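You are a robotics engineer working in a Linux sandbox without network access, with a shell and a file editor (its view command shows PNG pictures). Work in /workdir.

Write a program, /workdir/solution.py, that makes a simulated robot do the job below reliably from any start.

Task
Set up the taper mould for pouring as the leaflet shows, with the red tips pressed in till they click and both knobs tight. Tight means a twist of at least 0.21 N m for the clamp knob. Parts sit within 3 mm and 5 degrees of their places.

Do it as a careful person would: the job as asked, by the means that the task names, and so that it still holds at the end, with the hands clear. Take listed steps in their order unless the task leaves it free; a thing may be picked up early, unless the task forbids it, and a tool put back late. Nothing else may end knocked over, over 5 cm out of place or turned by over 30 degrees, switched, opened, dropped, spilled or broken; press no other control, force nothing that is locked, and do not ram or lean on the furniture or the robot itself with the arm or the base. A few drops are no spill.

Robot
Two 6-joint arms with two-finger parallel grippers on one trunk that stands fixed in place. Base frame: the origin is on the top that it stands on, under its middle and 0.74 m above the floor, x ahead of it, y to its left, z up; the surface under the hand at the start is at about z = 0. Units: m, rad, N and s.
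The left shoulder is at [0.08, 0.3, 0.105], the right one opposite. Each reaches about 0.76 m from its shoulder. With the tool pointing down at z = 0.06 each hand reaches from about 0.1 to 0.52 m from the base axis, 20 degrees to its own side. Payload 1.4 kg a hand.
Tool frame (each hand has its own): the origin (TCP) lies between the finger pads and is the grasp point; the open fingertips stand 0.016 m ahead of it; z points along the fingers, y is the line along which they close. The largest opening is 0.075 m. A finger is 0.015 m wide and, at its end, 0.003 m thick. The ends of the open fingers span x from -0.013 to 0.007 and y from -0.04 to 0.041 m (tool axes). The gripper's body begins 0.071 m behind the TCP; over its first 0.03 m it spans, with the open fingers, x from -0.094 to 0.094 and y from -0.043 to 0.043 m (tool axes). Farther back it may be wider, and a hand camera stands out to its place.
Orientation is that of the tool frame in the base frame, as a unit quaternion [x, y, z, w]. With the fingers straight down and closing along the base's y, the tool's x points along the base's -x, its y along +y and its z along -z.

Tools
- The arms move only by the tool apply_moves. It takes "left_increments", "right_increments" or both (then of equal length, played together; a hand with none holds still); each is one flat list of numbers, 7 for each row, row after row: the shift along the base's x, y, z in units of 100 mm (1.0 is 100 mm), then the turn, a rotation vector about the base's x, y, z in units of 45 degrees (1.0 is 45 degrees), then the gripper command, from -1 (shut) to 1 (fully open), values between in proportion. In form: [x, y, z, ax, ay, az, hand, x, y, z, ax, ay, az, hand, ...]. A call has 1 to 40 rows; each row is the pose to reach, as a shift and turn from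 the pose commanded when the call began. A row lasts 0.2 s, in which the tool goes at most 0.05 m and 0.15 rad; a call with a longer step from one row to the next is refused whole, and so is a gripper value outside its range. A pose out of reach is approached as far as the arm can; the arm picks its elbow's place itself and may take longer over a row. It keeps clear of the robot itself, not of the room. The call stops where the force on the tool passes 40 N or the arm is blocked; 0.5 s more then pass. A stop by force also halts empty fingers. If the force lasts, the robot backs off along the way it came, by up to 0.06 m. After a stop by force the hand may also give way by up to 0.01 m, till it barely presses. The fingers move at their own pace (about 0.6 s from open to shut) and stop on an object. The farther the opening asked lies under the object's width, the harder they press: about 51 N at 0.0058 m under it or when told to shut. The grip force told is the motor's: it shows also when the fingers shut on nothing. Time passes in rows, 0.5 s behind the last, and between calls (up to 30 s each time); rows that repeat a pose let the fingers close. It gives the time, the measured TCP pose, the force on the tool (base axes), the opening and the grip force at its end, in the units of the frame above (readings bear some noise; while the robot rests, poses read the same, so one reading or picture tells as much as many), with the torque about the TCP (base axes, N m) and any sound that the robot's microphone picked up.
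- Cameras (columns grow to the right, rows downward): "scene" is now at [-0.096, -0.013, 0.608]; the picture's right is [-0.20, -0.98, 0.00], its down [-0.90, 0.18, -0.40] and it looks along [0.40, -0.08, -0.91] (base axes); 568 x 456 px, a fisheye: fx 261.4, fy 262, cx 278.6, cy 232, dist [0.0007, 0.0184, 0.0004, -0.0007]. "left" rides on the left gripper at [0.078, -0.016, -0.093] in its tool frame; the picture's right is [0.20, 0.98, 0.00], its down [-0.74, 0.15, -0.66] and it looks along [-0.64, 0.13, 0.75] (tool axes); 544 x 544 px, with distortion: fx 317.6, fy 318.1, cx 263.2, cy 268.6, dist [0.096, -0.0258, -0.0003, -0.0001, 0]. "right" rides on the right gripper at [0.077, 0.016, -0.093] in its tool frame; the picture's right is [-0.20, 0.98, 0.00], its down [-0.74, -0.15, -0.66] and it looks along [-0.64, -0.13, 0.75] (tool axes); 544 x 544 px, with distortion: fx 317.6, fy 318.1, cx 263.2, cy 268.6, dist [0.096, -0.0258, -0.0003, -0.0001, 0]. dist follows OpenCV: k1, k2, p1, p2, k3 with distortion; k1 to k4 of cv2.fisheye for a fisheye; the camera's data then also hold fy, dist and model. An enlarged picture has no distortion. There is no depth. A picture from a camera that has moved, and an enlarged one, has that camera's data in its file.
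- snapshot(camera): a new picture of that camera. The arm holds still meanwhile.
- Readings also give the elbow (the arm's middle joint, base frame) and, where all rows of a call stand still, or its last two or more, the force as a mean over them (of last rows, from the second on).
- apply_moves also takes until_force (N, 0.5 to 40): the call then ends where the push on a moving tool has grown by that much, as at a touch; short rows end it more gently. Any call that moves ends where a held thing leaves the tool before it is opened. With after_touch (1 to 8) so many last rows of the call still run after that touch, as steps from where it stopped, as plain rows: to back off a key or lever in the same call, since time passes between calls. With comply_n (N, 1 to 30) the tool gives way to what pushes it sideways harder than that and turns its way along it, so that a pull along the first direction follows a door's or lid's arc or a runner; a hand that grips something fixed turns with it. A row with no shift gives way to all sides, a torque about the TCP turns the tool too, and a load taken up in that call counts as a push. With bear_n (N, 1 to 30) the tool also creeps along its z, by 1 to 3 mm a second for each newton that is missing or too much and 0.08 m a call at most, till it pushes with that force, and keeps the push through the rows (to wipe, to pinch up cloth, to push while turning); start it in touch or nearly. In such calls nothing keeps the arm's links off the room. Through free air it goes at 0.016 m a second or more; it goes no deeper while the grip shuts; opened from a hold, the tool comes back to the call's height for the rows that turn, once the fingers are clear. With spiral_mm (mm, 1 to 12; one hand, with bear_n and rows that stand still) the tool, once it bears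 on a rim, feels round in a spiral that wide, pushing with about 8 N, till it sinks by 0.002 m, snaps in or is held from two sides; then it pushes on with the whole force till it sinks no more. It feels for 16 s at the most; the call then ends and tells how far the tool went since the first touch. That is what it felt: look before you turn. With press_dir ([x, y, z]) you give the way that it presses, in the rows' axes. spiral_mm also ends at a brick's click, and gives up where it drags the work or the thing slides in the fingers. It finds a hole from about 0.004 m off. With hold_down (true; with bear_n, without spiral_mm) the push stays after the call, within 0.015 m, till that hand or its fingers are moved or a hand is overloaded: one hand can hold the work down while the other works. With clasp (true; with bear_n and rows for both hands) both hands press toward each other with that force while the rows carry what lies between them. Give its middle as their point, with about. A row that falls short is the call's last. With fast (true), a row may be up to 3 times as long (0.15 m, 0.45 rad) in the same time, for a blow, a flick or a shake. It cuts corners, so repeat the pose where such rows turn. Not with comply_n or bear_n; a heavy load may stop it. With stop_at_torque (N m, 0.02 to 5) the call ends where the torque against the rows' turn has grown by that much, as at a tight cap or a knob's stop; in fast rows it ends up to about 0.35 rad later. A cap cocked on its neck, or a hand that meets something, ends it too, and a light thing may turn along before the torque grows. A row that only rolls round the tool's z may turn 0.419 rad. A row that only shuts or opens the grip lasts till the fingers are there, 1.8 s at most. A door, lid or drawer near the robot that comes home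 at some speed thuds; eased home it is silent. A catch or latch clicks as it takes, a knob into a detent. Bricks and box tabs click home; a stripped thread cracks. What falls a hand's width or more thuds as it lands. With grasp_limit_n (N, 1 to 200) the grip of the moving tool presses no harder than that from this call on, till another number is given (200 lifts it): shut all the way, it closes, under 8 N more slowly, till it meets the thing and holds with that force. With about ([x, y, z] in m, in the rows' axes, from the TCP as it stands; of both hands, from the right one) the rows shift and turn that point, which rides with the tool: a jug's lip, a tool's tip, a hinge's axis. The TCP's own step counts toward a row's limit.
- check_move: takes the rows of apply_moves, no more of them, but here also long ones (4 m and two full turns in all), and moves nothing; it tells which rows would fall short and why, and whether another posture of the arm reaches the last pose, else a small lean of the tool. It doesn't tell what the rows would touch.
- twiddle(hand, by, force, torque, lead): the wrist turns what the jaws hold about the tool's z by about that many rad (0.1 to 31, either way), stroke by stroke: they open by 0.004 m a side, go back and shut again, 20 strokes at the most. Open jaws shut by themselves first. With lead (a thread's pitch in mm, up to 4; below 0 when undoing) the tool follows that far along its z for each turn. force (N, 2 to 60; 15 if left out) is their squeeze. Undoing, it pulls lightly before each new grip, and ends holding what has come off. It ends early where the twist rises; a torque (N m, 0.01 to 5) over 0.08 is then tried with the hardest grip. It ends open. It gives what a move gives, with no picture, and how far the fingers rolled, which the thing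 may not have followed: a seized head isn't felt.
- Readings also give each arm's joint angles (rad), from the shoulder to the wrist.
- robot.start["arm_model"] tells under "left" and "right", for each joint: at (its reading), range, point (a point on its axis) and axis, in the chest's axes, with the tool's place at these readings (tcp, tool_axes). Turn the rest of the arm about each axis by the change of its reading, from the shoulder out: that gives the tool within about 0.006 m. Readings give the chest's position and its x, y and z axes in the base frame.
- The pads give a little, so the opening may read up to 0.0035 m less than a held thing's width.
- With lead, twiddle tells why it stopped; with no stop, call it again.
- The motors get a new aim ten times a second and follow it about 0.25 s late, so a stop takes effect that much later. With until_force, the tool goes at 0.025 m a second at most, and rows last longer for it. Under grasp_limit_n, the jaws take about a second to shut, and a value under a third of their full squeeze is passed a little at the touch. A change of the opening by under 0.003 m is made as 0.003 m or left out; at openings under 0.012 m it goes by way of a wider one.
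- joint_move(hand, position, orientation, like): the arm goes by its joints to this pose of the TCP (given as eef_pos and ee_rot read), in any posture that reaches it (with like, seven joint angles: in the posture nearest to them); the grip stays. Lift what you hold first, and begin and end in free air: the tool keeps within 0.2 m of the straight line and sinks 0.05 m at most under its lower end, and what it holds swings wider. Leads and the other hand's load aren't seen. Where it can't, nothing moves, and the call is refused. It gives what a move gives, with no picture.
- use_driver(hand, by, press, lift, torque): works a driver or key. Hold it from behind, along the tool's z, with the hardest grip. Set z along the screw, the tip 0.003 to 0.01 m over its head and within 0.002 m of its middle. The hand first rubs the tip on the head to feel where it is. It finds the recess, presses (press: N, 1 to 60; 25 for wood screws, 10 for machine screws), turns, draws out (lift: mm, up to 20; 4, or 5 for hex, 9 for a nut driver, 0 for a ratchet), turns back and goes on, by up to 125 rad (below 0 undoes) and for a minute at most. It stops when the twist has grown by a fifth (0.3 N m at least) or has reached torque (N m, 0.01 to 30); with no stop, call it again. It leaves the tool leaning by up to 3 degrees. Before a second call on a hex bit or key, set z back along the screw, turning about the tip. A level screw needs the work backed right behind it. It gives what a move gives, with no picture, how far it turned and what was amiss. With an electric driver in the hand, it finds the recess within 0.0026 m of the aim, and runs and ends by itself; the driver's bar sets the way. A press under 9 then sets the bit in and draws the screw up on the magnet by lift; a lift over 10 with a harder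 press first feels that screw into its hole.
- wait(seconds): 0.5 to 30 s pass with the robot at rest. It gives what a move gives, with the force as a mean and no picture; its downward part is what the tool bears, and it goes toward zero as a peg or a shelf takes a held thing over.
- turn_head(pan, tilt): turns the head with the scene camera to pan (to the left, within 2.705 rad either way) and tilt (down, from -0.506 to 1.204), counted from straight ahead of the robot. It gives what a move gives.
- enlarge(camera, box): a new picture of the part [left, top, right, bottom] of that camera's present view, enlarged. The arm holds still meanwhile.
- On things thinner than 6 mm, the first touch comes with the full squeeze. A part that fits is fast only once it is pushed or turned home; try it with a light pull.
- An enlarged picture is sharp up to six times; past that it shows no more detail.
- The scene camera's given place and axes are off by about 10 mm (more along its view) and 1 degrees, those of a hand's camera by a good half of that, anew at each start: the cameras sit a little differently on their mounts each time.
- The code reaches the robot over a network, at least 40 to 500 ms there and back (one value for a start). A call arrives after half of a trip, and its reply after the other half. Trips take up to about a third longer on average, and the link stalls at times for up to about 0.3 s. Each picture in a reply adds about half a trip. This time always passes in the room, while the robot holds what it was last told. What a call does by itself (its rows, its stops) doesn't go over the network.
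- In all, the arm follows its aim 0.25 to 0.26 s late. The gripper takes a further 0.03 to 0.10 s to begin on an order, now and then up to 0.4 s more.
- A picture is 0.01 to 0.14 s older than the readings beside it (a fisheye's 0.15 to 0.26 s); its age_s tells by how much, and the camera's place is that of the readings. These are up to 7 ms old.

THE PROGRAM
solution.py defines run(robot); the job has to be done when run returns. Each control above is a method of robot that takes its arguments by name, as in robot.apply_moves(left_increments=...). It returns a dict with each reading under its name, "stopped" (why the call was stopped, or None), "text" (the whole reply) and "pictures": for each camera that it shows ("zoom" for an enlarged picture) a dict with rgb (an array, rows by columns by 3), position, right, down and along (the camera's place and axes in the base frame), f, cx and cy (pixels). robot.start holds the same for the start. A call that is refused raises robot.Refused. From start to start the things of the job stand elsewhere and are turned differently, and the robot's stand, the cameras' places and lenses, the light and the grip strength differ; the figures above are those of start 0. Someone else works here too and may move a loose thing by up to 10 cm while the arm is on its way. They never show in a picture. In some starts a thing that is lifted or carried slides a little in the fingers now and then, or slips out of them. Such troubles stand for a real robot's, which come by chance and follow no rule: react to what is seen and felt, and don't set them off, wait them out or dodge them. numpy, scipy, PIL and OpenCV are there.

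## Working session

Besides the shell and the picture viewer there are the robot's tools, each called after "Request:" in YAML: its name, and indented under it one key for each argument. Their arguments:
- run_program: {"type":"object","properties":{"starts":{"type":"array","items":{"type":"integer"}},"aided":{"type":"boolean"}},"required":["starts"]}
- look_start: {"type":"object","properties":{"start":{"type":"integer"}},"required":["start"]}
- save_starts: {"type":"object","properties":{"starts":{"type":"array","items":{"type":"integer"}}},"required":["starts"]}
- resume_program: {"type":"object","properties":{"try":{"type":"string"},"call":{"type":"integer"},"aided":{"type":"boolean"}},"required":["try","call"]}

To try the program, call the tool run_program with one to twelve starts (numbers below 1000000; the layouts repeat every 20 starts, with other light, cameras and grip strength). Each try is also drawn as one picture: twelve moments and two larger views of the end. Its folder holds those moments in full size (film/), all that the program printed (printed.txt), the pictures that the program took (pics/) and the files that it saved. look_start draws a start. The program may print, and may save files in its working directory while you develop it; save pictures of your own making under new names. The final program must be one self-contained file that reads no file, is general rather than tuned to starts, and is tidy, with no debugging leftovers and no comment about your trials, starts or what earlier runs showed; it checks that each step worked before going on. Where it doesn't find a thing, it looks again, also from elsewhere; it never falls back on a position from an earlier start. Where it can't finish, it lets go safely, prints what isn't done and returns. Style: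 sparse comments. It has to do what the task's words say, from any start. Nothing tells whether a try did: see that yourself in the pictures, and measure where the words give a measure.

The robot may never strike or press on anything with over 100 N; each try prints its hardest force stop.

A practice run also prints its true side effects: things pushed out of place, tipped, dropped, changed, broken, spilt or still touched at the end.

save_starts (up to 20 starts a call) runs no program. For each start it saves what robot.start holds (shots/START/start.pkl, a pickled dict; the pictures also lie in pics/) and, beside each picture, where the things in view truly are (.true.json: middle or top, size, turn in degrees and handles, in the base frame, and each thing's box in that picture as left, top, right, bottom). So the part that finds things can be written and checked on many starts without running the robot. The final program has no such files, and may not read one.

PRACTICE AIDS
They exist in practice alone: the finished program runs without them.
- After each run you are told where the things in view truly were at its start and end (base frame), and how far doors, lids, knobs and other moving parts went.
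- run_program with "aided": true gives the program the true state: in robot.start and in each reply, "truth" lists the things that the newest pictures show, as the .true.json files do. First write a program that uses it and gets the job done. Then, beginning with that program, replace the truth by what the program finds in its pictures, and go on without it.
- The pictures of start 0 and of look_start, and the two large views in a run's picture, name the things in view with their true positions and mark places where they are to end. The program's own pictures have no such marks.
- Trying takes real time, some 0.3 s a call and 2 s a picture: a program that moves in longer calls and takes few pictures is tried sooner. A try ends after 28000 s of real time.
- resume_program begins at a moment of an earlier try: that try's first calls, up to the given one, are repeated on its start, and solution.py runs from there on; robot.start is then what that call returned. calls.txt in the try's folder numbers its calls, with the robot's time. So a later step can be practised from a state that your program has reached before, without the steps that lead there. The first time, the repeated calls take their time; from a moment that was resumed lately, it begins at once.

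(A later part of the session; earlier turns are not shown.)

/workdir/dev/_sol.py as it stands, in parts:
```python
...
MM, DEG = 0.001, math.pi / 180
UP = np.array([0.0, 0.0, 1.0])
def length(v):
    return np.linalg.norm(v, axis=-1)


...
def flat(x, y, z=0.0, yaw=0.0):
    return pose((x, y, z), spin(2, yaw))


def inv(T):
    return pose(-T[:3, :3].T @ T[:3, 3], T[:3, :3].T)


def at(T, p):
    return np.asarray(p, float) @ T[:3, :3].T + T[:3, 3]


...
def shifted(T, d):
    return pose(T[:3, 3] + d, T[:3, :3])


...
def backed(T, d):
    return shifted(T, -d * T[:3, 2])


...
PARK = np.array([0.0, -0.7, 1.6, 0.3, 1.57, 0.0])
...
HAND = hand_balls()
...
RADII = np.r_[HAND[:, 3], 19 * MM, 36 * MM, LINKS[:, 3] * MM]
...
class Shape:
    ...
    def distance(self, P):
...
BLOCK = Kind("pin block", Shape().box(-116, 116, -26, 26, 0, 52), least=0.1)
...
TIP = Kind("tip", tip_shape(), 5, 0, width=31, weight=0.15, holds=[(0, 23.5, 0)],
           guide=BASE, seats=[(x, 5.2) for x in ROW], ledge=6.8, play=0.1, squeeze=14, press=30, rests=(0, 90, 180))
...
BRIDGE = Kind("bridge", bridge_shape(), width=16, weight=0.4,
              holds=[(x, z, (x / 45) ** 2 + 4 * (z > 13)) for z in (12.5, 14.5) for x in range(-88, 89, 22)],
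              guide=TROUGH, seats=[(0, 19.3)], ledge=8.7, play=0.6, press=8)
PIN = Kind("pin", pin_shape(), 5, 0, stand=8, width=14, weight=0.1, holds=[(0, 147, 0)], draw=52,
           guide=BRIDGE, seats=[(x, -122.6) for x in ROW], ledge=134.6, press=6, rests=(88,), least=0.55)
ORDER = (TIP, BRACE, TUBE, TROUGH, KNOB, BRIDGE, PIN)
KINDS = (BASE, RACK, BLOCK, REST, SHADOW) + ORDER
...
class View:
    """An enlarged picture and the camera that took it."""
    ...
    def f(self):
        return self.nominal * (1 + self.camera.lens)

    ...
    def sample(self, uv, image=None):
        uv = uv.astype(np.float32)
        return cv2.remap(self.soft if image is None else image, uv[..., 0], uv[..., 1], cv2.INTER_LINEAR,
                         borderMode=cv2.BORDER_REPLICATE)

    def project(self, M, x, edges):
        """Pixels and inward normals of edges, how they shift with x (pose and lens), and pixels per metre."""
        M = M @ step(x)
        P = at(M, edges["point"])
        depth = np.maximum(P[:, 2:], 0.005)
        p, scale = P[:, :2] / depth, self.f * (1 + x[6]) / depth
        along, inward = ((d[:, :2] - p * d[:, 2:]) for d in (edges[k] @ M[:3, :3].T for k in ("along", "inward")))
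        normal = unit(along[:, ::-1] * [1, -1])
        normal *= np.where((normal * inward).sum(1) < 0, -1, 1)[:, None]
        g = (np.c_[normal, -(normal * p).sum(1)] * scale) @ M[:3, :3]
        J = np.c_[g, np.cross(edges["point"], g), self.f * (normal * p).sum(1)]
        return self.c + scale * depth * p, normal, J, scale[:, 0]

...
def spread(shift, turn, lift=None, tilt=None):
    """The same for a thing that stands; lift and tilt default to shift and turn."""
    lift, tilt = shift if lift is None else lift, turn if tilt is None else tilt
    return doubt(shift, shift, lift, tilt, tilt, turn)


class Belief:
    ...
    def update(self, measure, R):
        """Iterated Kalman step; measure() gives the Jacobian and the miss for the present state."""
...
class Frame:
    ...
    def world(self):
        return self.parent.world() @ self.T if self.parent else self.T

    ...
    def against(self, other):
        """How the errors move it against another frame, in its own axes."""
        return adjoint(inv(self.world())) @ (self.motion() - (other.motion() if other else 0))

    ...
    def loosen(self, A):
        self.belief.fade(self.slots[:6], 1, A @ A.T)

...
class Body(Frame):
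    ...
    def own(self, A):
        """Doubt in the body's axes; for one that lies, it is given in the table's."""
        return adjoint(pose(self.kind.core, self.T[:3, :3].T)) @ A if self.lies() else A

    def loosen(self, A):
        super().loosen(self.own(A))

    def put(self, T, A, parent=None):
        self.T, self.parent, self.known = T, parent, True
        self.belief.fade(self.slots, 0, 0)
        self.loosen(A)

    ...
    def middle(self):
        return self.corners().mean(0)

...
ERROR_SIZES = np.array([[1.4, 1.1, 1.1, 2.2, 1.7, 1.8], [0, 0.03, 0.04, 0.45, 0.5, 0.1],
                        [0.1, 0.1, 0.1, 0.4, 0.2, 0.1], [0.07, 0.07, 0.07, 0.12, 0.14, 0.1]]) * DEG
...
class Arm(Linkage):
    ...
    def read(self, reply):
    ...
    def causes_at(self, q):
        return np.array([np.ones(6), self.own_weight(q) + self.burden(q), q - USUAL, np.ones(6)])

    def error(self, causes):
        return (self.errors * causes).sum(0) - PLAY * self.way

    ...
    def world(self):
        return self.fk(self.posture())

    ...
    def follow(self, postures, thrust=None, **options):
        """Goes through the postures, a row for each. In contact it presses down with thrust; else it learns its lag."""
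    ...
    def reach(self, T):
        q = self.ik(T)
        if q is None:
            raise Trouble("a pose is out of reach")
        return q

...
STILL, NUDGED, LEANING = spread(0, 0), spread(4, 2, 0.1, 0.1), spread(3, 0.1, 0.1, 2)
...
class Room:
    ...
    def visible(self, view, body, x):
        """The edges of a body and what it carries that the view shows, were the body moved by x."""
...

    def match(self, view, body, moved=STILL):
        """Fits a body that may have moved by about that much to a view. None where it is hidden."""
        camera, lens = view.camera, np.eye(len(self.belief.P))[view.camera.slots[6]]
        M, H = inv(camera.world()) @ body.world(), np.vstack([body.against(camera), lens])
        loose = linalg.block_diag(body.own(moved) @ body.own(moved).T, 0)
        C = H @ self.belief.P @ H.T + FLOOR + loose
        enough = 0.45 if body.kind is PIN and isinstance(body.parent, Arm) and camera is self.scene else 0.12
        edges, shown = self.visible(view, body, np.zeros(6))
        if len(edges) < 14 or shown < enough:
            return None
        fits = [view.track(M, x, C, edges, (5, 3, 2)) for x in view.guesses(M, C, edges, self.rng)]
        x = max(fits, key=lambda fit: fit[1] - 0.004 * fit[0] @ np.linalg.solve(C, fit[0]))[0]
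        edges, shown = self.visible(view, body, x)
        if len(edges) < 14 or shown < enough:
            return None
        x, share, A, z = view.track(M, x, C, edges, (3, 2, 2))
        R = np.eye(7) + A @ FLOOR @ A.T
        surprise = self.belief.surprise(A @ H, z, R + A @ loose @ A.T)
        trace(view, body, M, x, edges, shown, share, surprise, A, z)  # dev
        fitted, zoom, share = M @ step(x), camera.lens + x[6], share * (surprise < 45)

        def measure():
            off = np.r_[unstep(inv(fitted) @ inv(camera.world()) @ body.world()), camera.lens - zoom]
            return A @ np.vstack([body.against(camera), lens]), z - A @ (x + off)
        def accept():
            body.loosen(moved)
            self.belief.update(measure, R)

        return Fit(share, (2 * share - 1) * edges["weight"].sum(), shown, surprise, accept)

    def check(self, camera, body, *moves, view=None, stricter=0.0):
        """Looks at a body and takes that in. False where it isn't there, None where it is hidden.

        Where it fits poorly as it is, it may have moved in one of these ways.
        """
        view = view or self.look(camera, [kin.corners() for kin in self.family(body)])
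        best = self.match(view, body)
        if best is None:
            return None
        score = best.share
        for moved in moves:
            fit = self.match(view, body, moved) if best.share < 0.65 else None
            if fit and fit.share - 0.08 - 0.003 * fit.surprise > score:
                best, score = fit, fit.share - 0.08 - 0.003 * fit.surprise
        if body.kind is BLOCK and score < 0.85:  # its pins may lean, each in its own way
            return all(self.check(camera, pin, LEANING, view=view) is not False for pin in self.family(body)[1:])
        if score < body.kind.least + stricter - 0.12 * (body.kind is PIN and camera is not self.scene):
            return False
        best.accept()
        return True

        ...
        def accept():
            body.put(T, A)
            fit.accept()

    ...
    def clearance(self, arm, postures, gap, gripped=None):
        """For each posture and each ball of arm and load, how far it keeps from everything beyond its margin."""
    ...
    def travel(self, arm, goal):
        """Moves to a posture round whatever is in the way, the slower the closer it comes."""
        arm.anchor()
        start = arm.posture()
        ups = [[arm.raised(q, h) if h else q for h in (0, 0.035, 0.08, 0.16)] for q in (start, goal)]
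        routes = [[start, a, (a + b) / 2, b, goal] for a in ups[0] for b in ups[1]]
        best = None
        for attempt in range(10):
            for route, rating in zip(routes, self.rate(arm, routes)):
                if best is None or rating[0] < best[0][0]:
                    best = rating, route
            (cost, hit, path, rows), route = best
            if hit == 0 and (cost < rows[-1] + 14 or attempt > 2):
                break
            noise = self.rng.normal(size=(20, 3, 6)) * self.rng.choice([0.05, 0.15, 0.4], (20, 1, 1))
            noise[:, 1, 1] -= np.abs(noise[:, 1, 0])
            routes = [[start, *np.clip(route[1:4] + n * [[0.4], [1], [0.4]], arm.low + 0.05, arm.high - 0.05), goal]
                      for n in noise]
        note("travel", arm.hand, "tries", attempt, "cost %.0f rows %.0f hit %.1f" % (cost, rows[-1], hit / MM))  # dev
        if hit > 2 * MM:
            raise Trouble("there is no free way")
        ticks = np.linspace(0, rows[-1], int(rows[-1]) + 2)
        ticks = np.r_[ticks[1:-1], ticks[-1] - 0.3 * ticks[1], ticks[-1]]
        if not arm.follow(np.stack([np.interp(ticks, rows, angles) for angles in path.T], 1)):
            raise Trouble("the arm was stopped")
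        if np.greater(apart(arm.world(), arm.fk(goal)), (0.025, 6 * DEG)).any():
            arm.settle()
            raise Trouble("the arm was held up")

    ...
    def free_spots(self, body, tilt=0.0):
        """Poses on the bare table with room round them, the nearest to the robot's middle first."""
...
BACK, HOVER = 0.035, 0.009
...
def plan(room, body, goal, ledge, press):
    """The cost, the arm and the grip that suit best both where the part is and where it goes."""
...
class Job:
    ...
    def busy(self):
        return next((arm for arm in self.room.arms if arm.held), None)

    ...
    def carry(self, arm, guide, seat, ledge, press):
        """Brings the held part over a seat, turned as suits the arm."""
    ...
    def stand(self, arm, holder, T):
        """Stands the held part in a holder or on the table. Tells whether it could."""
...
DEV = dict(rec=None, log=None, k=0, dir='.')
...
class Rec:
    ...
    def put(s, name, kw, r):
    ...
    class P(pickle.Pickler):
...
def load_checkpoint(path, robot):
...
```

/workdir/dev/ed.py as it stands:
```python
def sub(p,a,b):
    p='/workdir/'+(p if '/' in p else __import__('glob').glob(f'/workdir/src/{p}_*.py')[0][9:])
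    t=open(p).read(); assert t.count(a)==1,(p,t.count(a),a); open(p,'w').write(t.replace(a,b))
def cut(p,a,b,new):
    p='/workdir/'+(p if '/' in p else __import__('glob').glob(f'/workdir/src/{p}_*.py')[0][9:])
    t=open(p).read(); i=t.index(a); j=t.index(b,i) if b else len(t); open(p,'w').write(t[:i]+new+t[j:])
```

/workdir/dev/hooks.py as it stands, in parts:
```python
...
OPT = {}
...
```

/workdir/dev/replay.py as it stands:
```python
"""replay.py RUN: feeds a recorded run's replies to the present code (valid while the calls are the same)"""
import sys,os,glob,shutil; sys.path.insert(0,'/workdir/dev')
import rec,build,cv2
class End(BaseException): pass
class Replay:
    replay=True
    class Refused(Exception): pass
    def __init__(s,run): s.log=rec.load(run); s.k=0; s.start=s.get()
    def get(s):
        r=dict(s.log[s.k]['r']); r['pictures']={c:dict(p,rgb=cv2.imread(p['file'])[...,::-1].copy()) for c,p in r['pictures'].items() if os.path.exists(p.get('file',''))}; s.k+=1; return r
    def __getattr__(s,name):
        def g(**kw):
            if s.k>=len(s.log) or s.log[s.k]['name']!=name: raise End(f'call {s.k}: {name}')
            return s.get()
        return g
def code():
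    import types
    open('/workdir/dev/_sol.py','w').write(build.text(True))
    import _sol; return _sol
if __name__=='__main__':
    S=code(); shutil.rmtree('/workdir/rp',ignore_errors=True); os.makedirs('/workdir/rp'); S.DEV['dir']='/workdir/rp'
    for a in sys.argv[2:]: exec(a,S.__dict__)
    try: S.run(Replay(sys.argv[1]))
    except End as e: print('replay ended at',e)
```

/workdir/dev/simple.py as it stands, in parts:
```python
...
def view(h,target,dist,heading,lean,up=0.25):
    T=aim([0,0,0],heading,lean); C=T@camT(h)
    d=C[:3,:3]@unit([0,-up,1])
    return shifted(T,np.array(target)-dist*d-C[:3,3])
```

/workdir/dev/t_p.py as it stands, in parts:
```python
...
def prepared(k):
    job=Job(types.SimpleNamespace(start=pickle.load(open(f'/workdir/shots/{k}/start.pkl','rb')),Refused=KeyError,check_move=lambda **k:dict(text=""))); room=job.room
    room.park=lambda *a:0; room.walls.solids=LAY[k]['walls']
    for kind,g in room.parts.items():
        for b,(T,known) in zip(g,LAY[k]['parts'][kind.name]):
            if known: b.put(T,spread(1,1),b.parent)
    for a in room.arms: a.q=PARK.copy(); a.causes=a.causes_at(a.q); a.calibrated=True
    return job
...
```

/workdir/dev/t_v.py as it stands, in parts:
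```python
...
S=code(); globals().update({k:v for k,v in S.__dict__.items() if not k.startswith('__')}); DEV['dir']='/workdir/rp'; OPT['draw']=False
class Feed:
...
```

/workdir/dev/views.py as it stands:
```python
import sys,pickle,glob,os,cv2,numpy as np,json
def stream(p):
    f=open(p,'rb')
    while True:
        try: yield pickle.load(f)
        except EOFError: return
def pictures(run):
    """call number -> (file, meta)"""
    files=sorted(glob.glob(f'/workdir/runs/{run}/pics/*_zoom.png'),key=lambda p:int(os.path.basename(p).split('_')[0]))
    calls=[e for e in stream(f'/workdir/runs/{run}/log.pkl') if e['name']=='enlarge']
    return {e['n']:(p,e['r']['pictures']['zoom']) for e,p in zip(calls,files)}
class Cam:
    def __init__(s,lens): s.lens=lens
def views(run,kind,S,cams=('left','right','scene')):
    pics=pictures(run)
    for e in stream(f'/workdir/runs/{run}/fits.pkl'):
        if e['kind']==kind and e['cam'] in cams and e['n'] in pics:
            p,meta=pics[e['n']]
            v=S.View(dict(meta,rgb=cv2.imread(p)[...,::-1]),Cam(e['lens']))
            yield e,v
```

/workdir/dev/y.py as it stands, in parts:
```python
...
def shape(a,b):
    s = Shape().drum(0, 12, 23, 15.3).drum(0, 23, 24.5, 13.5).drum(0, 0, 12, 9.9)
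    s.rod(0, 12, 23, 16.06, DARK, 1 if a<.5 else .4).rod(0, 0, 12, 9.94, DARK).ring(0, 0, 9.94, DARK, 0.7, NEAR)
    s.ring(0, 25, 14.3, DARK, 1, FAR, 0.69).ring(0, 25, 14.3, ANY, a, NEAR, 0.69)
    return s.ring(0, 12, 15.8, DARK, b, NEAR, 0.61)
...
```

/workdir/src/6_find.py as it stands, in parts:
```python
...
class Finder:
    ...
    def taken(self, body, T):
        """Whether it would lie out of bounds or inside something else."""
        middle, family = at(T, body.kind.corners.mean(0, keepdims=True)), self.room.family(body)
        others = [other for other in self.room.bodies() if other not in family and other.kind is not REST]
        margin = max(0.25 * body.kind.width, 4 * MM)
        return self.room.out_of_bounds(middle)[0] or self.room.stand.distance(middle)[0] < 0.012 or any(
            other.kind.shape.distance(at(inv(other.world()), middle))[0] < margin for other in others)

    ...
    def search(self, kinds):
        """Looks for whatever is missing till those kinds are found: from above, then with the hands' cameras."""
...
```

```bash
cd /workdir/runs; python3 - <<'EOF'
import glob,re
for d in sorted(glob.glob('039_*')):
    out=[];kind=None
    for l in open(d+'/notes.txt'):
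        m=re.search(r'PLAN (\w+) (\w+) cost (\S+) lean (\S+)',l)
        if m:
            kind=m[1]
            if kind=='pin': out.append(f'| {m[2][0]}{m[4]}')
        if kind=='pin':
            m=re.search(r'in hand \[(.*?)\]',l)
            if m: out.append('h'+','.join('%.0f'%float(x) for x in m[1].split()))
            if '  land' in l: out.append('L')
            if ' down ' in l: out.append('d')
            if 'TROUBLE' in l: out.append('T')
    print(d[-3:],' '.join(out)[:230])
EOF
python3 - <<'EOF'
import cv2,numpy as np
im=cv2.imread('/workdir/runs/039_start117/see0472.jpg'); h=im.shape[0]
print(im.shape, im[int(h*.85):int(h*.95),int(h*.05):int(h*.2)].reshape(-1,3).min(0), im[int(h*.55):int(h*.62),int(h*.78):int(h*.86)].reshape(-1,3).mean(0))
EOF
```

```text
100 
101 | r54 h2,-0,2 L d | r54 h-1,0,2 L d | r54 h1,-0,3 L d | r54 h-0,-0,3 L d | r54 h-0,-0,1 L d
103 | l54 h0,0,-1 L d | l54 h-1,0,-0 L d | r63 h1,-0,1 L d | r63 h3,-0,1 L d L d | r63 h-1,-0,1 L d
105 | r63 h1,-0,4 L d | r63 h-2,0,4 L d | r63 h0,-0,1 L d | r63 h1,-0,2 L d | r63 h-0,-0,3 L d
106 | r46 h2,-0,2 L d | r46 h0,-0,2 L d | r54 h-0,-0,3 L d | r54 h-0,-0,2 L d | r54 h2,-0,0 L d
107 | l63 h1,0,2 L d | r46 h1,0,1 L d | r54 h1,0,3 L d | r54 h3,0,1 L d | r54 h0,0,2 L d
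109 | r54 h1,0,3 L d | r54 h1,0,2 L d | r54 h2,0,1 L d | r54 h-1,-0,1 L d | r63 h-3,-0,2 L d
110 | l46 h1,0,2 L d | l46 h0,0,2 L d | r75 h-4,0,10 L d L d L d L d T L d L d L d L d T L | r75 T | l54 T | r75 T | l38 T | l46 T | l46 T
111 | l63 h0,0,3 L d | r38 h-0,-0,5 L d | r46 h-1,-0,3 L d | r54 h1,0,2 L d | r54 h-0,0,2 L d
117 | r54 T | r63 h-1,0,1 L d d d d | r54 T | r54 T | r54 T | r63 T | r54 T | r63 T | r54 T
118 | r75 h0,0,4 L d | r54 h1,-0,1 L d | r54 h1,-0,6 L d | r46 h2,-0,1 L d | r46 h-1,-0,6 L d
119 
(544, 544, 3) [255 255 255] [254.72154223 254.95348837 254.93206854]
```

```bash
cd /workdir/runs/039_start110 && awk -F'[][ ]' '($2>=1246 && $2<=1335)' notes.txt | grep -v "travel\|crept" | cut -c1-120 | awk '{k=$1" "$4" "$5" "$6; if(k!=p) print; p=k}' | head -60
```

```text
[1246 1726s]   see#643 scene pin block n=123 shown=0.67 share=0.06 chi=1 [ 0.  0. -0.] [-0.  0. -0.]
[1246 1726s]   see#644 scene pin n=31 shown=0.40 share=0.78 chi=34 [-2.1  0.6 -0. ] [-1.8 -0.6 -0. ]
[1246 1726s]   see#645 scene pin n=61 shown=0.79 share=0.09 chi=1 [-0.5  1.5 -0. ] [-0. -0.  0.]
[1246 1726s] !!!! TROUBLE the pin block is not where it was
[1248 1731s]   see#647 scene base n=907 shown=1.00 share=0.70 chi=1 [-0.  0.  0.] [-0. -0. -0.]
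[1250 1731s]   see#648 scene pin block n=183 shown=1.00 share=0.30 chi=5 [-0.1  0.   0. ] [-0.1 -0.1 -0. ]
[1250 1731s]   see#650 scene pin n=61 shown=0.79 share=0.14 chi=2 [ 0.2  1.8 -0.1] [0.4 0.1 0. ]
[1260 1731s]   see#655 scene pin block n=183 shown=1.00 share=0.62 chi=2 [ 0.1 -0.  -0. ] [-0. -0.  0.]
[1260 1731s]   see#657 scene pin n=61 shown=0.79 share=0.98 chi=1 [-0.  -0.2  0. ] [-0.1  0.1  0. ]
[1261 1731s]   see#661 scene pin block n=183 shown=1.00 share=0.32 chi=5 [ 7.5 27.3 -0. ] [-0.  -0.  -1.5]
[1262 1731s]   see#662 scene pin block n=175 shown=0.96 share=0.32 chi=6 [ 17.4 -24.8   0. ] [ 0.  -0.   2.4]
[1263 1731s]   see#663 scene pin block n=135 shown=0.74 share=0.26 chi=1 [ 0.4 -1.7  0. ] [ 0.   0.  -0.7]
[1264 1731s]   see#664 scene pin block n=175 shown=0.96 share=0.31 chi=1 [ 0.1 -0.1  0. ] [ 0. -0. -0.]
[1264 1731s]   see#665 scene pin n=61 shown=0.79 share=0.42 chi=2 [1.  1.4 0. ] [ 0.6 -0.4  0. ]
[1265 1731s]   see#667 scene pin block n=183 shown=1.00 share=0.29 chi=1 [ 0.2 -0.  -0. ] [-0.  -0.  -0.1]
[1265 1731s]   see#668 scene pin n=61 shown=0.79 share=0.28 chi=1 [ 0.5  0.6 -0.1] [ 0.3 -0.2  0. ]
[1266 1731s]   see#670 scene pin block n=135 shown=0.74 share=0.23 chi=0 [-0.  -0.1 -0. ] [ 0. -0. -0.]
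[1266 1731s]   see#671 scene pin n=42 shown=0.55 share=0.21 chi=1 [0.5 0.9 0. ] [ 0.3 -0.2 -0. ]
[1277 1742s]   see#673 scene pin block n=183 shown=1.00 share=0.61 chi=1 [ 0.1 -0.  -0. ] [-0.  -0.   0.1]
[1277 1742s]   see#675 scene pin n=61 shown=0.79 share=0.99 chi=1 [ 0.  -0.1 -0. ] [-0.  0. -0.]
[1278 1742s]   see#679 scene pin block n=183 shown=1.00 share=0.35 chi=15 [-9.9 50.2  0. ] [-0.   0.   2.2]
[1279 1742s]   see#680 scene pin block n=183 shown=1.00 share=0.30 chi=7 [ -4.3 -34.8  -0. ] [ 0.  -0.   1.5]
[1280 1742s]   see#681 scene pin block n=183 shown=1.00 share=0.39 chi=1 [-0.  0. -0.] [ 0.  -0.   0.1]
[1280 1742s]   see#682 scene pin n=61 shown=0.79 share=0.37 chi=1 [ 0.2  0.4 -0. ] [ 0.2 -0.1  0. ]
[1281 1742s]   see#684 scene pin block n=183 shown=1.00 share=0.31 chi=0 [-0.1 -0.1  0. ] [ 0. -0. -0.]
[1281 1742s]   see#685 scene pin n=61 shown=0.79 share=0.40 chi=3 [-0.4 -0.7  0. ] [-0.2  0.1  0.1]
[1292 1754s]   see#687 scene pin block n=183 shown=1.00 share=0.60 chi=0 [ 0.  0. -0.] [-0.  -0.   0.1]
[1292 1754s]   see#689 scene pin n=61 shown=0.79 share=0.99 chi=0 [-0.1 -0.1  0. ] [-0.  0.  0.]
[1293 1754s]   see#693 scene pin block n=183 shown=1.00 share=0.34 chi=10 [ 6.3 33.  -0. ] [-0.   0.  -5.1]
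[1294 1754s]   see#694 scene pin block n=179 shown=0.98 share=0.31 chi=8 [ 15.2 -35.    0. ] [0.  0.  1.1]
[1295 1754s]   see#695 scene pin block n=183 shown=1.00 share=0.31 chi=14 [ 1.9 48.1  0. ] [-0.  -0.   3.2]
[1296 1754s]   see#696 scene pin block n=183 shown=1.00 share=0.30 chi=1 [-0.1 -0.1 -0. ] [-0.   0.  -0.1]
[1296 1754s]   see#697 scene pin n=61 shown=0.79 share=0.37 chi=3 [-0.8 -0.9  0.1] [-0.4  0.2  0. ]
[1297 1754s]   see#699 scene pin block n=179 shown=0.98 share=0.32 chi=1 [ 0.1  0.  -0. ] [-0.   0.  -0.1]
[1297 1754s]   see#700 scene pin n=61 shown=0.79 share=0.38 chi=2 [-0.8 -1.2  0. ] [-0.5  0.3 -0. ]
[1298 1754s]   see#702 scene pin block n=183 shown=1.00 share=0.32 chi=1 [-0.1  0.   0. ] [ 0. -0. -0.]
[1298 1754s]   see#703 scene pin n=61 shown=0.79 share=0.32 chi=1 [ 0.5  1.  -0. ] [ 0.4 -0.3  0. ]
[1310 1784s]   see#705 right pin block n=57 shown=0.31 share=0.34 chi=6 [-13.4  13.2  -0.2] [0.1 0.1 4.8]
[1311 1784s]   see#706 right pin block n=57 shown=0.31 share=0.47 chi=2 [-0.2  0.1 -0.2] [0.  0.1 0.3]
[1311 1784s]   see#707 right pin n=19 shown=0.25 share=0.33 chi=1 [ 0.1  0.2 -0.3] [ 0.1 -0.  -0. ]
[1318 1799s]   see#709 left pin block n=71 shown=0.42 share=0.47 chi=5 [  2.  -30.3  -0.2] [-0.   0.   1.4]
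[1319 1799s]   see#710 left pin block n=84 shown=0.59 share=0.27 chi=7 [-2.1 17.8 -0.2] [-0.  -0.  -5.6]
[1320 1799s]   see#711 left pin block n=92 shown=0.61 share=0.29 chi=4 [12.4 20.  -0.2] [ 0.  -0.  -2.3]
[1321 1799s]   see#712 left pin block n=83 shown=0.58 share=0.26 chi=1 [-0.1  0.1 -0. ] [ 0. -0. -0.]
[1321 1799s]   see#713 left pin n=16 shown=0.21 share=0.19 chi=0 [0.1 0.4 0. ] [ 0.1 -0.1 -0. ]
[1322 1799s]   see#714 left pin block n=91 shown=0.60 share=0.30 chi=0 [ 0.2 -0.   0. ] [-0.  0. -0.]
[1322 1799s]   see#715 left pin n=17 shown=0.22 share=0.41 chi=0 [0.1 0.3 0. ] [ 0.1 -0.  -0. ]
[1322 1799s]   see#716 left pin n=15 shown=0.19 share=0.27 chi=0 [-0.1 -0.2 -0. ] [-0.4  0.  -0. ]
[1326 1808s]   see#717 left pin block n=35 shown=0.22 share=0.54 chi=12 [0.3 4.3 0.1] [ 0.3 -0.  -0.3]
[1326 1808s]   see#719 left pin n=36 shown=0.48 share=0.46 chi=15 [ 1.8  7.5 -0.6] [ 0.3 -0.  -0.1]
[1326 1808s]   see#720 left pin n=37 shown=0.48 share=0.31 chi=0 [ 0.  -0.2  0. ] [-0.1 -0.1  0. ]
[1329 1808s] ==== PLAN pin left cost 12.9 lean 54 0.0
[1332 1816s]   see#721 left pin block n=128 shown=0.75 share=0.37 chi=1 [-0.5 -0.3  0.2] [-0.   0.  -0.1]
[1332 1816s]   see#723 left pin n=46 shown=0.60 share=0.80 chi=4 [-1.3 -3.7 -0.2] [-1.3  0.7  0.1]
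[1332 1816s]   see#725 left pin n=35 shown=0.45 share=0.28 chi=3 [-0.2  1.3 -0.2] [0. 0. 0.]
[1332 1816s]   see#726 left pin n=36 shown=0.47 share=0.47 chi=12 [-5.1  3.6  0. ] [-2.4 -5.   0. ]
[1333 1816s]   see#727 scene pin block n=129 shown=0.70 share=0.50 chi=2 [-0.4 -0.5  0.1] [ 0.  -0.   0.1]
[1333 1816s]   see#728 scene pin n=51 shown=0.66 share=0.97 chi=2 [-0.4 -0.6  0.1] [0.  0.  0.1]
[1333 1816s]   see#729 scene pin n=30 shown=0.39 share=0.57 chi=1 [-0. -0.  0.] [ 0.  0. -0.]
[1333 1816s]   see#731 scene pin n=49 shown=0.64 share=0.00 chi=1 [ 0.  -0.3  0. ] [ 0.  0. -0.]
```

```bash
cd /workdir/dev; ls ../runs/039_start110 | grep cp | tr '\n' ' '; cat > t_a.py <<'EOF'
"""t_a.py RUN CALL KIND CP...: prediction for a hand picture by the arm states of several checkpoints"""
from t_v import *
run,call,name=sys.argv[1],int(sys.argv[2]),sys.argv[3]
feed=Feed(run); DEV['rec']=feed; S.note=lambda *a:0
def tr(view,body,M,x,edges,shown,share,surprise,A,z): print('   n',len(edges),'share %.2f chi %.0f'%(share,surprise),(x[:3]/MM).round(1),(x[3:6]/DEG).round(1))
S.trace=tr
e=feed.log[call]; hand=e['kw']['camera']
last=[x for x in feed.log[:call] if hand+'_eef_pos' in x['r'] and x['name']!='enlarge'][-1]
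ref=load_checkpoint(f'/workdir/runs/{run}/cp{int(sys.argv[-1]):04d}.pkl',feed)
for c in sys.argv[4:]:
    job=load_checkpoint(f'/workdir/runs/{run}/cp{int(c):04d}.pkl',feed); room=job.room
    arm=next(a for a in room.arms if a.hand==hand); arm.read(last['r']); 
    kind=next(k for k in KINDS if k.name==name); body=room.parts[kind][0]
    for b,r in zip(room.parts[PIN],ref.room.parts[PIN]): b.known=b.known and not r.seated
    p,meta=feed.pics[call]; view=View(dict(meta,rgb=cv2.imread(p)[...,::-1].copy()),arm.camera)
    H=body.against(arm.camera); pt=np.array([0,0,.12]); J=H[:3]+np.cross(H[3:].T,pt).T
    print(c,'err',(arm.errors[:3]/DEG).round(1).tolist(),'sd',(np.sqrt(np.diag(J@room.belief.P@J.T))/MM).round(1))
    room.match(view,body)
    sl=arm.slots[:24]; room.belief.P[sl,sl]+=(0.6*ERROR_SIZES.ravel())**2
    print('  loosened sd',(np.sqrt(np.diag(J@room.belief.P@J.T))/MM).round(1)); f=room.match(view,body); before=arm.world(); f.accept()
    print('  ->',(arm.errors[:3]/DEG).round(1).tolist(),((arm.world()-before)[:3,3]/MM).round(1))
EOF
python3 t_a.py 039_start110 1113 'pin block' 732 1110
```

```text
cp0079.pkl cp0164.pkl cp0183.pkl cp0210.pkl cp0236.pkl cp0261.pkl cp0407.pkl cp0441.pkl cp0477.pkl cp0513.pkl cp0562.pkl cp0600.pkl cp0639.pkl cp0670.pkl cp0732.pkl cp0995.pkl cp1032.pkl cp1074.pkl cp1110.pkl cp1175.pkl cp1229.pkl cp1243.pkl cp1251.pkl cp1338.pkl cp1426.pkl cp1513.pkl cp1617.pkl 732 err [[1.8, -0.5, 0.5, -3.8, -2.5, -1.2], [0.0, 0.0, -0.0, 0.5, 0.9, -0.0], [-0.0, 0.1, -0.1, 0.2, -0.2, 0.0]] sd [1.3 1.4 1.7]
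   n 126 share 0.54 chi 41 [ 0.3  2.7 -6.4] [ 0.6 -1.3  0.1]
  loosened sd [6.2 4.4 5.8]
   n 121 share 0.92 chi 14 [ 2.9  3.4 -7.7] [ 1.5 -2.2 -1. ]
  -> [[2.5, 0.3, -1.0, -3.4, -1.8, -4.0], [0.0, 0.0, -0.0, 0.5, 1.0, -0.0], [-0.0, 0.0, -0.1, 0.1, -0.2, 0.0]] [-1.7  2.7  7.4]
1110 err [[1.7, -0.1, 0.3, -3.9, -2.7, -1.0], [0.0, 0.0, -0.0, 0.0, 0.8, 0.0], [0.0, 0.0, 0.0, 0.1, -0.2, 0.1]] sd [0.9 0.9 1. ]
   n 139 share 0.26 chi 10 [-2.6 -0.4 -1.3] [-0.   0.1 -0.2]
  loosened sd [6.2 4.2 5.6]
   n 120 share 0.89 chi 26 [ 0.8 10.8 -8.2] [ 1.5 -1.4  0.2]
  -> [[0.8, 0.9, -1.0, -5.4, -1.9, -4.5], [0.0, 0.0, -0.0, 0.0, 1.0, 0.0], [0.0, 0.0, -0.0, -0.0, -0.2, 0.0]] [4.4 3.5 8.2]
```

```bash
cd /workdir/runs; python3 - <<'EOF'
import glob,re
for d in sorted(glob.glob('038_*')+glob.glob('039_*')):
    out=[];st=0
    for l in open(d+'/notes.txt'):
        m=re.search(r'PLAN pin (\w+) cost (\S+) lean (\S+)',l)
        if m: st=1; out.append(f'| {m[1][0]}{m[3]}'); 
        m=re.search(r'\[(\d+) .*(left|right) pin block n=(\d+) shown=(\S+) share=(\S+) chi=(\S+)',l)
        if m and st: out.append(f'{m[5][1:]}/{m[6]}'+(f'@{m[1]}' if float(m[5])<.85 else '')); st=0
    if out: print(d[-3:],' '.join(out)[:200])
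EOF
```

```text
t80 | r46 .95/14 | r63 .75/7@1026 | r63 .69/5@1058 | r63 .60/5@1101 | r46 .94/4 | r54 .09/1@1284
t82 | l63 .73/12@906 | r63 .78/6@938 | r54 .75/6@982 | r54 .72/2@1049 | r54 .83/6@1143 | r54 .84/3@1188
t84 | r54 .63/18@919 | r54 | r54 .67/18@1018 | r54 .69/7@1094 | r54 .62/3@1168 | r54 .64/3@1242
t88 | l63 .70/10@881 | r63 .67/27@912 | r63 .70/26@920 | r54 .81/15@949 | r54 .54/5@981 | r63 .84/6@998 | r54 .75/4@1030
t92 | l63 .78/3@1003 | r54 .60/29@1038 | r54 .72/13@1072 | r54 .85/3 | r46 .96/5
t93 | r54 .64/10@921 | r54 .73/4@952 | r54 .65/1@984 | r54 .63/2@1060 | r54 .65/5@1092
t94 | l63 .60/10@1331 | r54 .60/22@1363 | r54 .72/5@1392 | r54 .64/5@1421 | r54 .80/12@1438 | r63 .70/1@1476
t95 | r63 .73/5@894 | r54 .67/3@929 | r54 .65/2@968 | r54 .66/3@999 | r54 .53/1@1031 | r46 .82/6@1048
t99 | l54 .79/6@798 | l54 .07/1@958 | l53 | l66 | r77 | l77 | l66
101 | r54 .87/6 | r54 .64/9@871 | r54 .75/5@906 | r54 .70/2@941 | r54 .54/3@979
103 | l54 .75/11@860 | l54 .80/1@899 | r63 .69/13@935 | r63 .81/3@968 | r63 .87/5
105 | r63 .74/20@1181 | r63 .64/15@1217 | r63 .67/2@1257 | r63 .58/4@1297 | r63 .77/4@1335
106 | r46 .65/7@983 | r46 .69/3@1017 | r54 .76/1@1054 | r54 .72/5@1089 | r54 .43/5@1121
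107 | l63 .82/12@837 | r46 .90/47 | r54 .75/11@910 | r54 .70/7@946 | r54 .68/12@981
109 | r54 .75/13@757 | r54 .78/6@792 | r54 .78/4@829 | r54 .74/4@864 | r63 .85/4
110 | l46 .80/18@1037 | l46 .84/3@1080 | r75 .25/12@1113 | r75 .40/25@1245 | l54 .37/1@1332 | r75 .11/1@1420 | l38 .66/3@1507 | l46 .29/9@1611 | l46 .23/1@1707
111 | l63 .78/19@906 | r38 .85/28 | r46 .75/18@981 | r54 .83/7@1015 | r54 .93/7
117 | r54 .41/32@995 | r63 .44/13@1012 | r54 .45/34@1069 | r54 .26/8@1086 | r54 .50/14@1103 | r63 .37/7@1120 | r54 .44/33@1137 | r63 .30/14@1154 | r54 .53/18@1171
118 | r75 .49/29@919 | r54 .54/11@957 | r54 .51/32@993 | r46 .74/9@1028 | r46 .84/5@1063
```

```bash
cd /workdir/dev; grep -n -A14 "^def true_of" hooks.py; python3 - <<'EOF'
from ed import *
sub('5','''    def match(self, view, body, moved=STILL):
        """Fits a body that may have moved by about that much to a view. None where it is hidden."""''','''    def match(self, view, body, moved=STILL, unsure=0.0):
        """Fits a body that may have moved by about that much to a view. None where it is hidden.

        unsure: the share of its first doubt that the camera's arm gets back.
        """''')
sub('5','''        loose = linalg.block_diag(body.own(moved) @ body.own(moved).T, 0)
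''','''        extra = np.zeros(len(lens))
        if unsure:
            extra[camera.parent.slots[:24]] = (unsure * ERROR_SIZES.ravel()) ** 2
        loose = linalg.block_diag(body.own(moved) @ body.own(moved).T, 0) + H * extra @ H.T
''')
sub('5','''        edges, shown = self.visible(view, body, x)
        if len(edges) < 14 or shown < enough:
''','''        edges, shown = self.visible(view, body, x)
        edges = edges[~view.burnt(*view.project(M, x, edges)[:2])] if len(edges) else edges
        if len(edges) < 14 or shown < enough:
''')
sub('5','''            body.loosen(moved)
            self.belief.update(measure, R)
''','''            body.loosen(moved)
            self.belief.P += np.diag(extra)
            self.belief.update(measure, R)
''')
sub('3','''    def project(self, M, x, edges):''','''    def burnt(self, uv, normal):
        """Which edges have glaring white on both sides."""
        return self.sample(uv[:, None] + np.array([[-3], [0], [3]]) * normal[:, None]).min((1, 2)) > 245

    def project(self, M, x, edges):''')
sub('5','''        if body.kind is BLOCK and score < 0.85:  # its pins may lean, each in its own way
''','''        if body.kind is BLOCK and score < OPT.get("lo", 0.5) and camera is not self.scene:  # the arm is far from where it was calibrated
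            fit = self.match(view, body, unsure=OPT.get("un", 0.5))
            if fit and fit.share > score + OPT.get("gain", 0.25):
                note("unsure", score, fit.share)  # dev
                fit.accept()
                score = 0
        if body.kind is BLOCK and score < 0.85:  # its pins may lean, each in its own way
''')
EOF
cat > t_u.py <<'EOF'
"""t_u.py 'OPT' RUNS: pins replayed; error of the estimate (pin less bridge) at the first landing"""
from t_v import *
S.trace=lambda *a:0; OPT.update(eval(sys.argv[1])); errs=[]
for run in sys.argv[2:]:
    feed=Feed(run); DEV['rec']=feed; out=[]
    for cp in sorted(glob.glob(f'/workdir/runs/{run}/cp*.pkl')):
        job=load_checkpoint(cp,feed); feed.n=int(cp[-8:-4]); room=job.room
        if next((k for k in ORDER if not all(b.seated for b in room.parts[k])),None) is not PIN or job.busy(): continue
        def note(*a):
            if a[0]=='unsure': out.append('U%.2f>%.2f'%a[1:])
            if a[0]=='in hand': out.append('h%.0f,%.0f'%(a[1][0],a[1][2]))
            if a[0]=='hover':
                pin=job.busy().held; m=at(pin.world(),np.array([0,0,.077])); T=[t for t in feed.truth if t['name']=='wick pin']; Bt=[t for t in feed.truth if t['name']=='wick bridge']
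                if T and Bt:
                    t=min(T,key=lambda t:length(m-t['centre'])); e=(m-room.parts[BRIDGE][0].middle()-np.array(t['centre'])+Bt[0]['centre'])/MM
                    if length(e)<30: out.append('e%.0f,%.0f,%.0f'%tuple(e)); errs.append(length(e[:2]))
                raise End('')
        S.note=note; out.append('|')
        try: job.fit(PIN)
        except (End,Trouble) as e: out.append('' if isinstance(e,End) else 'T('+str(e)[4:16]+')')
    print(run[-3:],*out,flush=True)
print('rms',np.sqrt(np.mean(np.square(errs))),len(errs))
EOF
R=$(cd ../runs; ls -d 039_start{101,105,106,110,117,118}); (python3 t_u.py "dict(lo=0)" $R > /tmp/u0.txt 2>&1 &) ; sleep 9; python3 t_u.py "dict(lo=.85,gain=.1)" $R > /tmp/u1.txt 2>&1; sleep 5; cut -c1-220 /tmp/u0.txt /tmp/u1.txt
```

```text
92:def true_of(body):
93-    m = body.middle()
94-    c = [t for t in DEV['rec'].truth if t['name'] == NAMES.get(body.kind.name) and length(t['centre'] - m) < 0.02]
95-    return ('true', c[0]['centre'], c[0]['foot_top_z'], c[0]['tilt']) if c else ()
96-
97-
98-def _ids():
99-    g = globals()
100-    return {k: v for k, v in g.items() if isinstance(v, Kind) or k in ('Job', 'Room', 'Finder', 'Belief', 'Arm', 'Camera', 'Body', 'Shape', 'Frame', 'View', 'Survey', 'Way', 'Thread', 'Linkage')}
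101-
102-
103-def checkpoint(job, kind, extra=None):
104-    job.extra = extra
105-    ids = {id(v): k for k, v in _ids().items()}
106-    ids[id(job.robot)] = 'robot'
101 | h2,2 e2,-1,-1  | h-1,2 e3,1,-1  | h1,3 e0,-0,-2  | h-0,3 e1,1,-1  | h-0,1 e2,0,-1 
105 | h1,4 e-0,-2,-4  | h-2,4 e0,-1,-4  | h0,1 e1,-1,-4  | h1,2 e1,1,-4  | h-0,3 e3,1,-4 
106 | h2,2 e0,-1,-1  | h1,2 e1,0,-1  | h-0,3 e-2,-0,-2  | h-0,2 e-3,-1,-1  | h3,0 e-3,-0,-2 
110 | h1,2 e-3,0,-2  | h0,2 e-1,0,-2  | h-4,10 e-3,-2,-1  | T(pin block is) |  |  | T(pin block is) | T(pin block is) | 
117 |  |  |  |  |  |  |  |  | 
118 | h0,4 e3,1,-3  | h1,1 e0,-1,-3  | h1,6 e0,-1,-2  | h2,1 e-2,-0,-0  | h-1,6 e-3,-1,-1 
rms 2.1479160933167454 23
101 | h2,2 e2,-1,-1  | h-1,2 e3,1,-1  | h1,3 e0,-0,-2  | h-0,3 e1,1,-1  | U0.54>0.72 h-2,2 
105 | h2,4 e-1,-1,-4  | U0.64>0.75 h-0,2  | h0,1 e1,-1,-4  | h1,2 e1,1,-4  | h-0,3 e3,1,-4 
106 | h2,2 e0,-1,-1  | h1,2 e1,0,-1  | h-0,3 e-2,-0,-2  | h-0,2 e-2,0,-1  | h3,0 e-3,-0,-2 
110 | h1,2 e-3,0,-2  | h0,2 e-1,0,-2  | U0.25>0.88 h-10,17  | U0.40>0.72  |  | U0.40>0.51  | U0.31>0.54  |  | 
117 |  |  |  |  |  |  |  | U0.75>0.89  | 
118 | U0.65>0.81 h-0,4 e1,-1,-3  | h4,-3 e5,2,-3  | U0.51>0.64 h4,1 e1,0,2  | h2,1  | h-1,6 e-3,-1,-1 
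rms 2.3070541270885814 19
```

```bash
cd /workdir/dev; python3 - <<'EOF'
from ed import *
sub('5','''if body.kind is BLOCK and score < OPT.get("lo", 0.5) and camera is not self.scene:  # the arm is far from where it was calibrated''','''if body.kind is BLOCK and score < 0.5 and camera is not self.scene:  # the arm is far from where it was calibrated''')
sub('5','unsure=OPT.get("un", 0.5)','unsure=0.5')
sub('5','score + OPT.get("gain", 0.25)','score + 0.25')
sub('5','''        routes = [[start, a, (a + b) / 2, b, goal] for a in ups[0] for b in ups[1]]
''','''        routes = [[start, a, (a + b) / 2, b, goal] for a in ups[0] for b in ups[1]]
        turns = [[start, a, np.r_[p[0], q[1:]], b, goal] for a in ups[0] for b in ups[1] for p, q in ((a, b), (b, a))] * OPT.get("turns", 1)
''')
sub('5','''                      for n in noise]
''','''                      for n in noise] + turns * (hit > 0 and attempt == 0)
''')
EOF
cat > t_r.py <<'EOF'
"""t_r.py 'OPT' N: ways to and from tips and knobs that lie in awkward places"""
from t_p import *
OPT.update(eval(sys.argv[1])); rng=np.random.default_rng(int(sys.argv[3]) if len(sys.argv)>3 else 1); res=collections.Counter(); t0=time.time()
for n in range(int(sys.argv[2])):
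    k=rng.integers(20); job=prepared(k); room=job.room; body=room.parts[TIP][0]
    side=rng.choice([-1,1]); 
    while True:
        a=rng.uniform(-math.pi,math.pi); p=np.array([.06,.3*side])+rng.uniform(.09,.24)*np.array([math.cos(a),math.sin(a)])
        if p[0]>-0.03 and not job.finder.taken(body,flat(*p)) and room.stand.distance(np.array([[*p,0.005]]))[0]>0.02: break
        side=rng.choice([-1,1])
    body.put(flat(*p),spread(1,1)); spot=room.free_spots(body)[5]
    cost,arm,G=plan(room,body,spot,0,0)
    if cost==math.inf: res['unreachable']+=1; print(k,p.round(3),'unreachable'); continue
    def go(q):
        arm.follow=lambda ps,*a,**kw: (setattr(arm,'q',ps[-1]-arm.error(arm.causes_at(ps[-1]))),setattr(arm,'causes',arm.causes_at(arm.q)),True)[-1]
        arm.adrift=False; room.travel(arm,q)
    log=[]; S.note=lambda *a: log.append(a[4]) if a[0]=='travel' else 0
    try:
        arm.opening=arm.gap=.047; q=arm.reach(backed(body.world()@G,BACK)); go(q); go(PARK)
        arm.follow([arm.reach(shifted(body.world()@G,.012*UP))]); body.put(inv(G),spread(1,1),arm); arm.held=body; arm.opening=0; arm.gap=.028
        way=job.carry(arm,None,spot,0,4); res['ok']+=1
    except Trouble as e: res[str(e)]+=1; print(k,p.round(3),arm.hand,e,log)
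print(dict(res),'%.0fs'%(time.time()-t0))
EOF
(python3 t_r.py "dict(turns=0)" 60 > /tmp/r0.txt 2>&1 &); sleep 9; python3 t_r.py "dict(turns=1)" 60 > /tmp/r1.txt 2>&1; sleep 3; cut -c1-170 /tmp/r0.txt /tmp/r1.txt
```

```text
{'ok': 60} 150s
{'ok': 60} 157s
```

```bash
cd /workdir/dev; cat > t_r2.py <<'EOF'
from t_v import *
import time
S.trace=lambda *a:0; OPT.update(eval(sys.argv[1]))
feed=Feed('039_start100'); DEV['rec']=feed
job=load_checkpoint('/workdir/runs/039_start100/cp0363.pkl',feed); room=job.room; room.allows=lambda *a:True
body=next(b for b in room.parts[TIP] if not b.seated); S.note=lambda *a: print('  ',*a) if a[0]=='travel' else 0
print(room.walls.solids[:3])
for n in range(4):
    spot=room.free_spots(body)[3*n]; cost,arm,G=plan(room,body,spot,0,0); arm.adrift=False
    arm.follow=lambda ps,*a,**kw: (setattr(arm,'q',ps[-1]-arm.error(arm.causes_at(ps[-1]))),setattr(arm,'causes',arm.causes_at(arm.q)),True)[-1]
    arm.follow([PARK]); arm.opening=arm.gap=.047; q=arm.reach(backed(body.world()@G,BACK)); t=time.time()
    c=room.clearance(arm,q[None],.047)[0]; print(arm.hand,cost,q.round(2),c.min().round(4),c.argmin(),len(HAND),len(RADII))
    for f in (0,.25,.5,.75): 
        c=room.clearance(arm,np.r_[q[0]*f,q[1:]][None],.047)[0]; print('   swing',f,c.min().round(3),c.argmin(),end='')
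    print()
    try: room.travel(arm,q); room.travel(arm,PARK)
    except Trouble as e: print(e)
    print('%.0fs'%(time.time()-t))
EOF
python3 t_r2.py "dict(turns=1)"
```

```text
[(array([1.1 , 0.  , 0.75]), array([0.4 , 1.5 , 0.75]), False), (array([0.5 , 0.96, 0.75]), array([1.  , 0.54, 0.75]), False), (array([ 0.44, -1.16,  0.04]), array([0.27, 0.34, 0.04]), False)]
left 2.8371619774592363 [ 2.47 -0.14  2.29  1.25  1.78 -0.64] 0.0241 13 72 87
   swing 0 0.018 72   swing 0.25 0.038 1   swing 0.5 0.042 72   swing 0.75 -0.025 73
   travel left tries 7 cost 115 rows 55 hit 0.0
   travel left tries 9 cost 80 rows 53 hit 0.0
11s
left 3.164595283703548 [ 2.54  0.01  2.24  1.29  1.84 -0.55] 0.0232 13 72 87
   swing 0 0.017 63   swing 0.25 0.03 1   swing 0.5 0.043 72   swing 0.75 -0.036 73
   travel left tries 6 cost 57 rows 43 hit 0.0
   travel left tries 9 cost 165 rows 48 hit 2.3
there is no free way
9s
left 4.812771666239412 [ 2.47 -0.14  2.29  1.25  1.78 -0.64] 0.0241 13 72 87
   swing 0 0.018 72   swing 0.25 0.038 1   swing 0.5 0.042 72   swing 0.75 -0.025 73
   travel left tries 6 cost 82 rows 52 hit 0.0
   travel left tries 4 cost 82 rows 50 hit 0.0
8s
left 3.6503339504826933 [ 2.35 -0.32  2.35  1.21  1.69 -0.78] 0.0162 79 72 87
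   swing 0 0.008 72   swing 0.25 0.025 79   swing 0.5 0.003 79   swing 0.75 -0.002 73
   travel left tries 3 cost 106 rows 43 hit 0.0
   travel left tries 5 cost 76 rows 44 hit 0.0
6s
```

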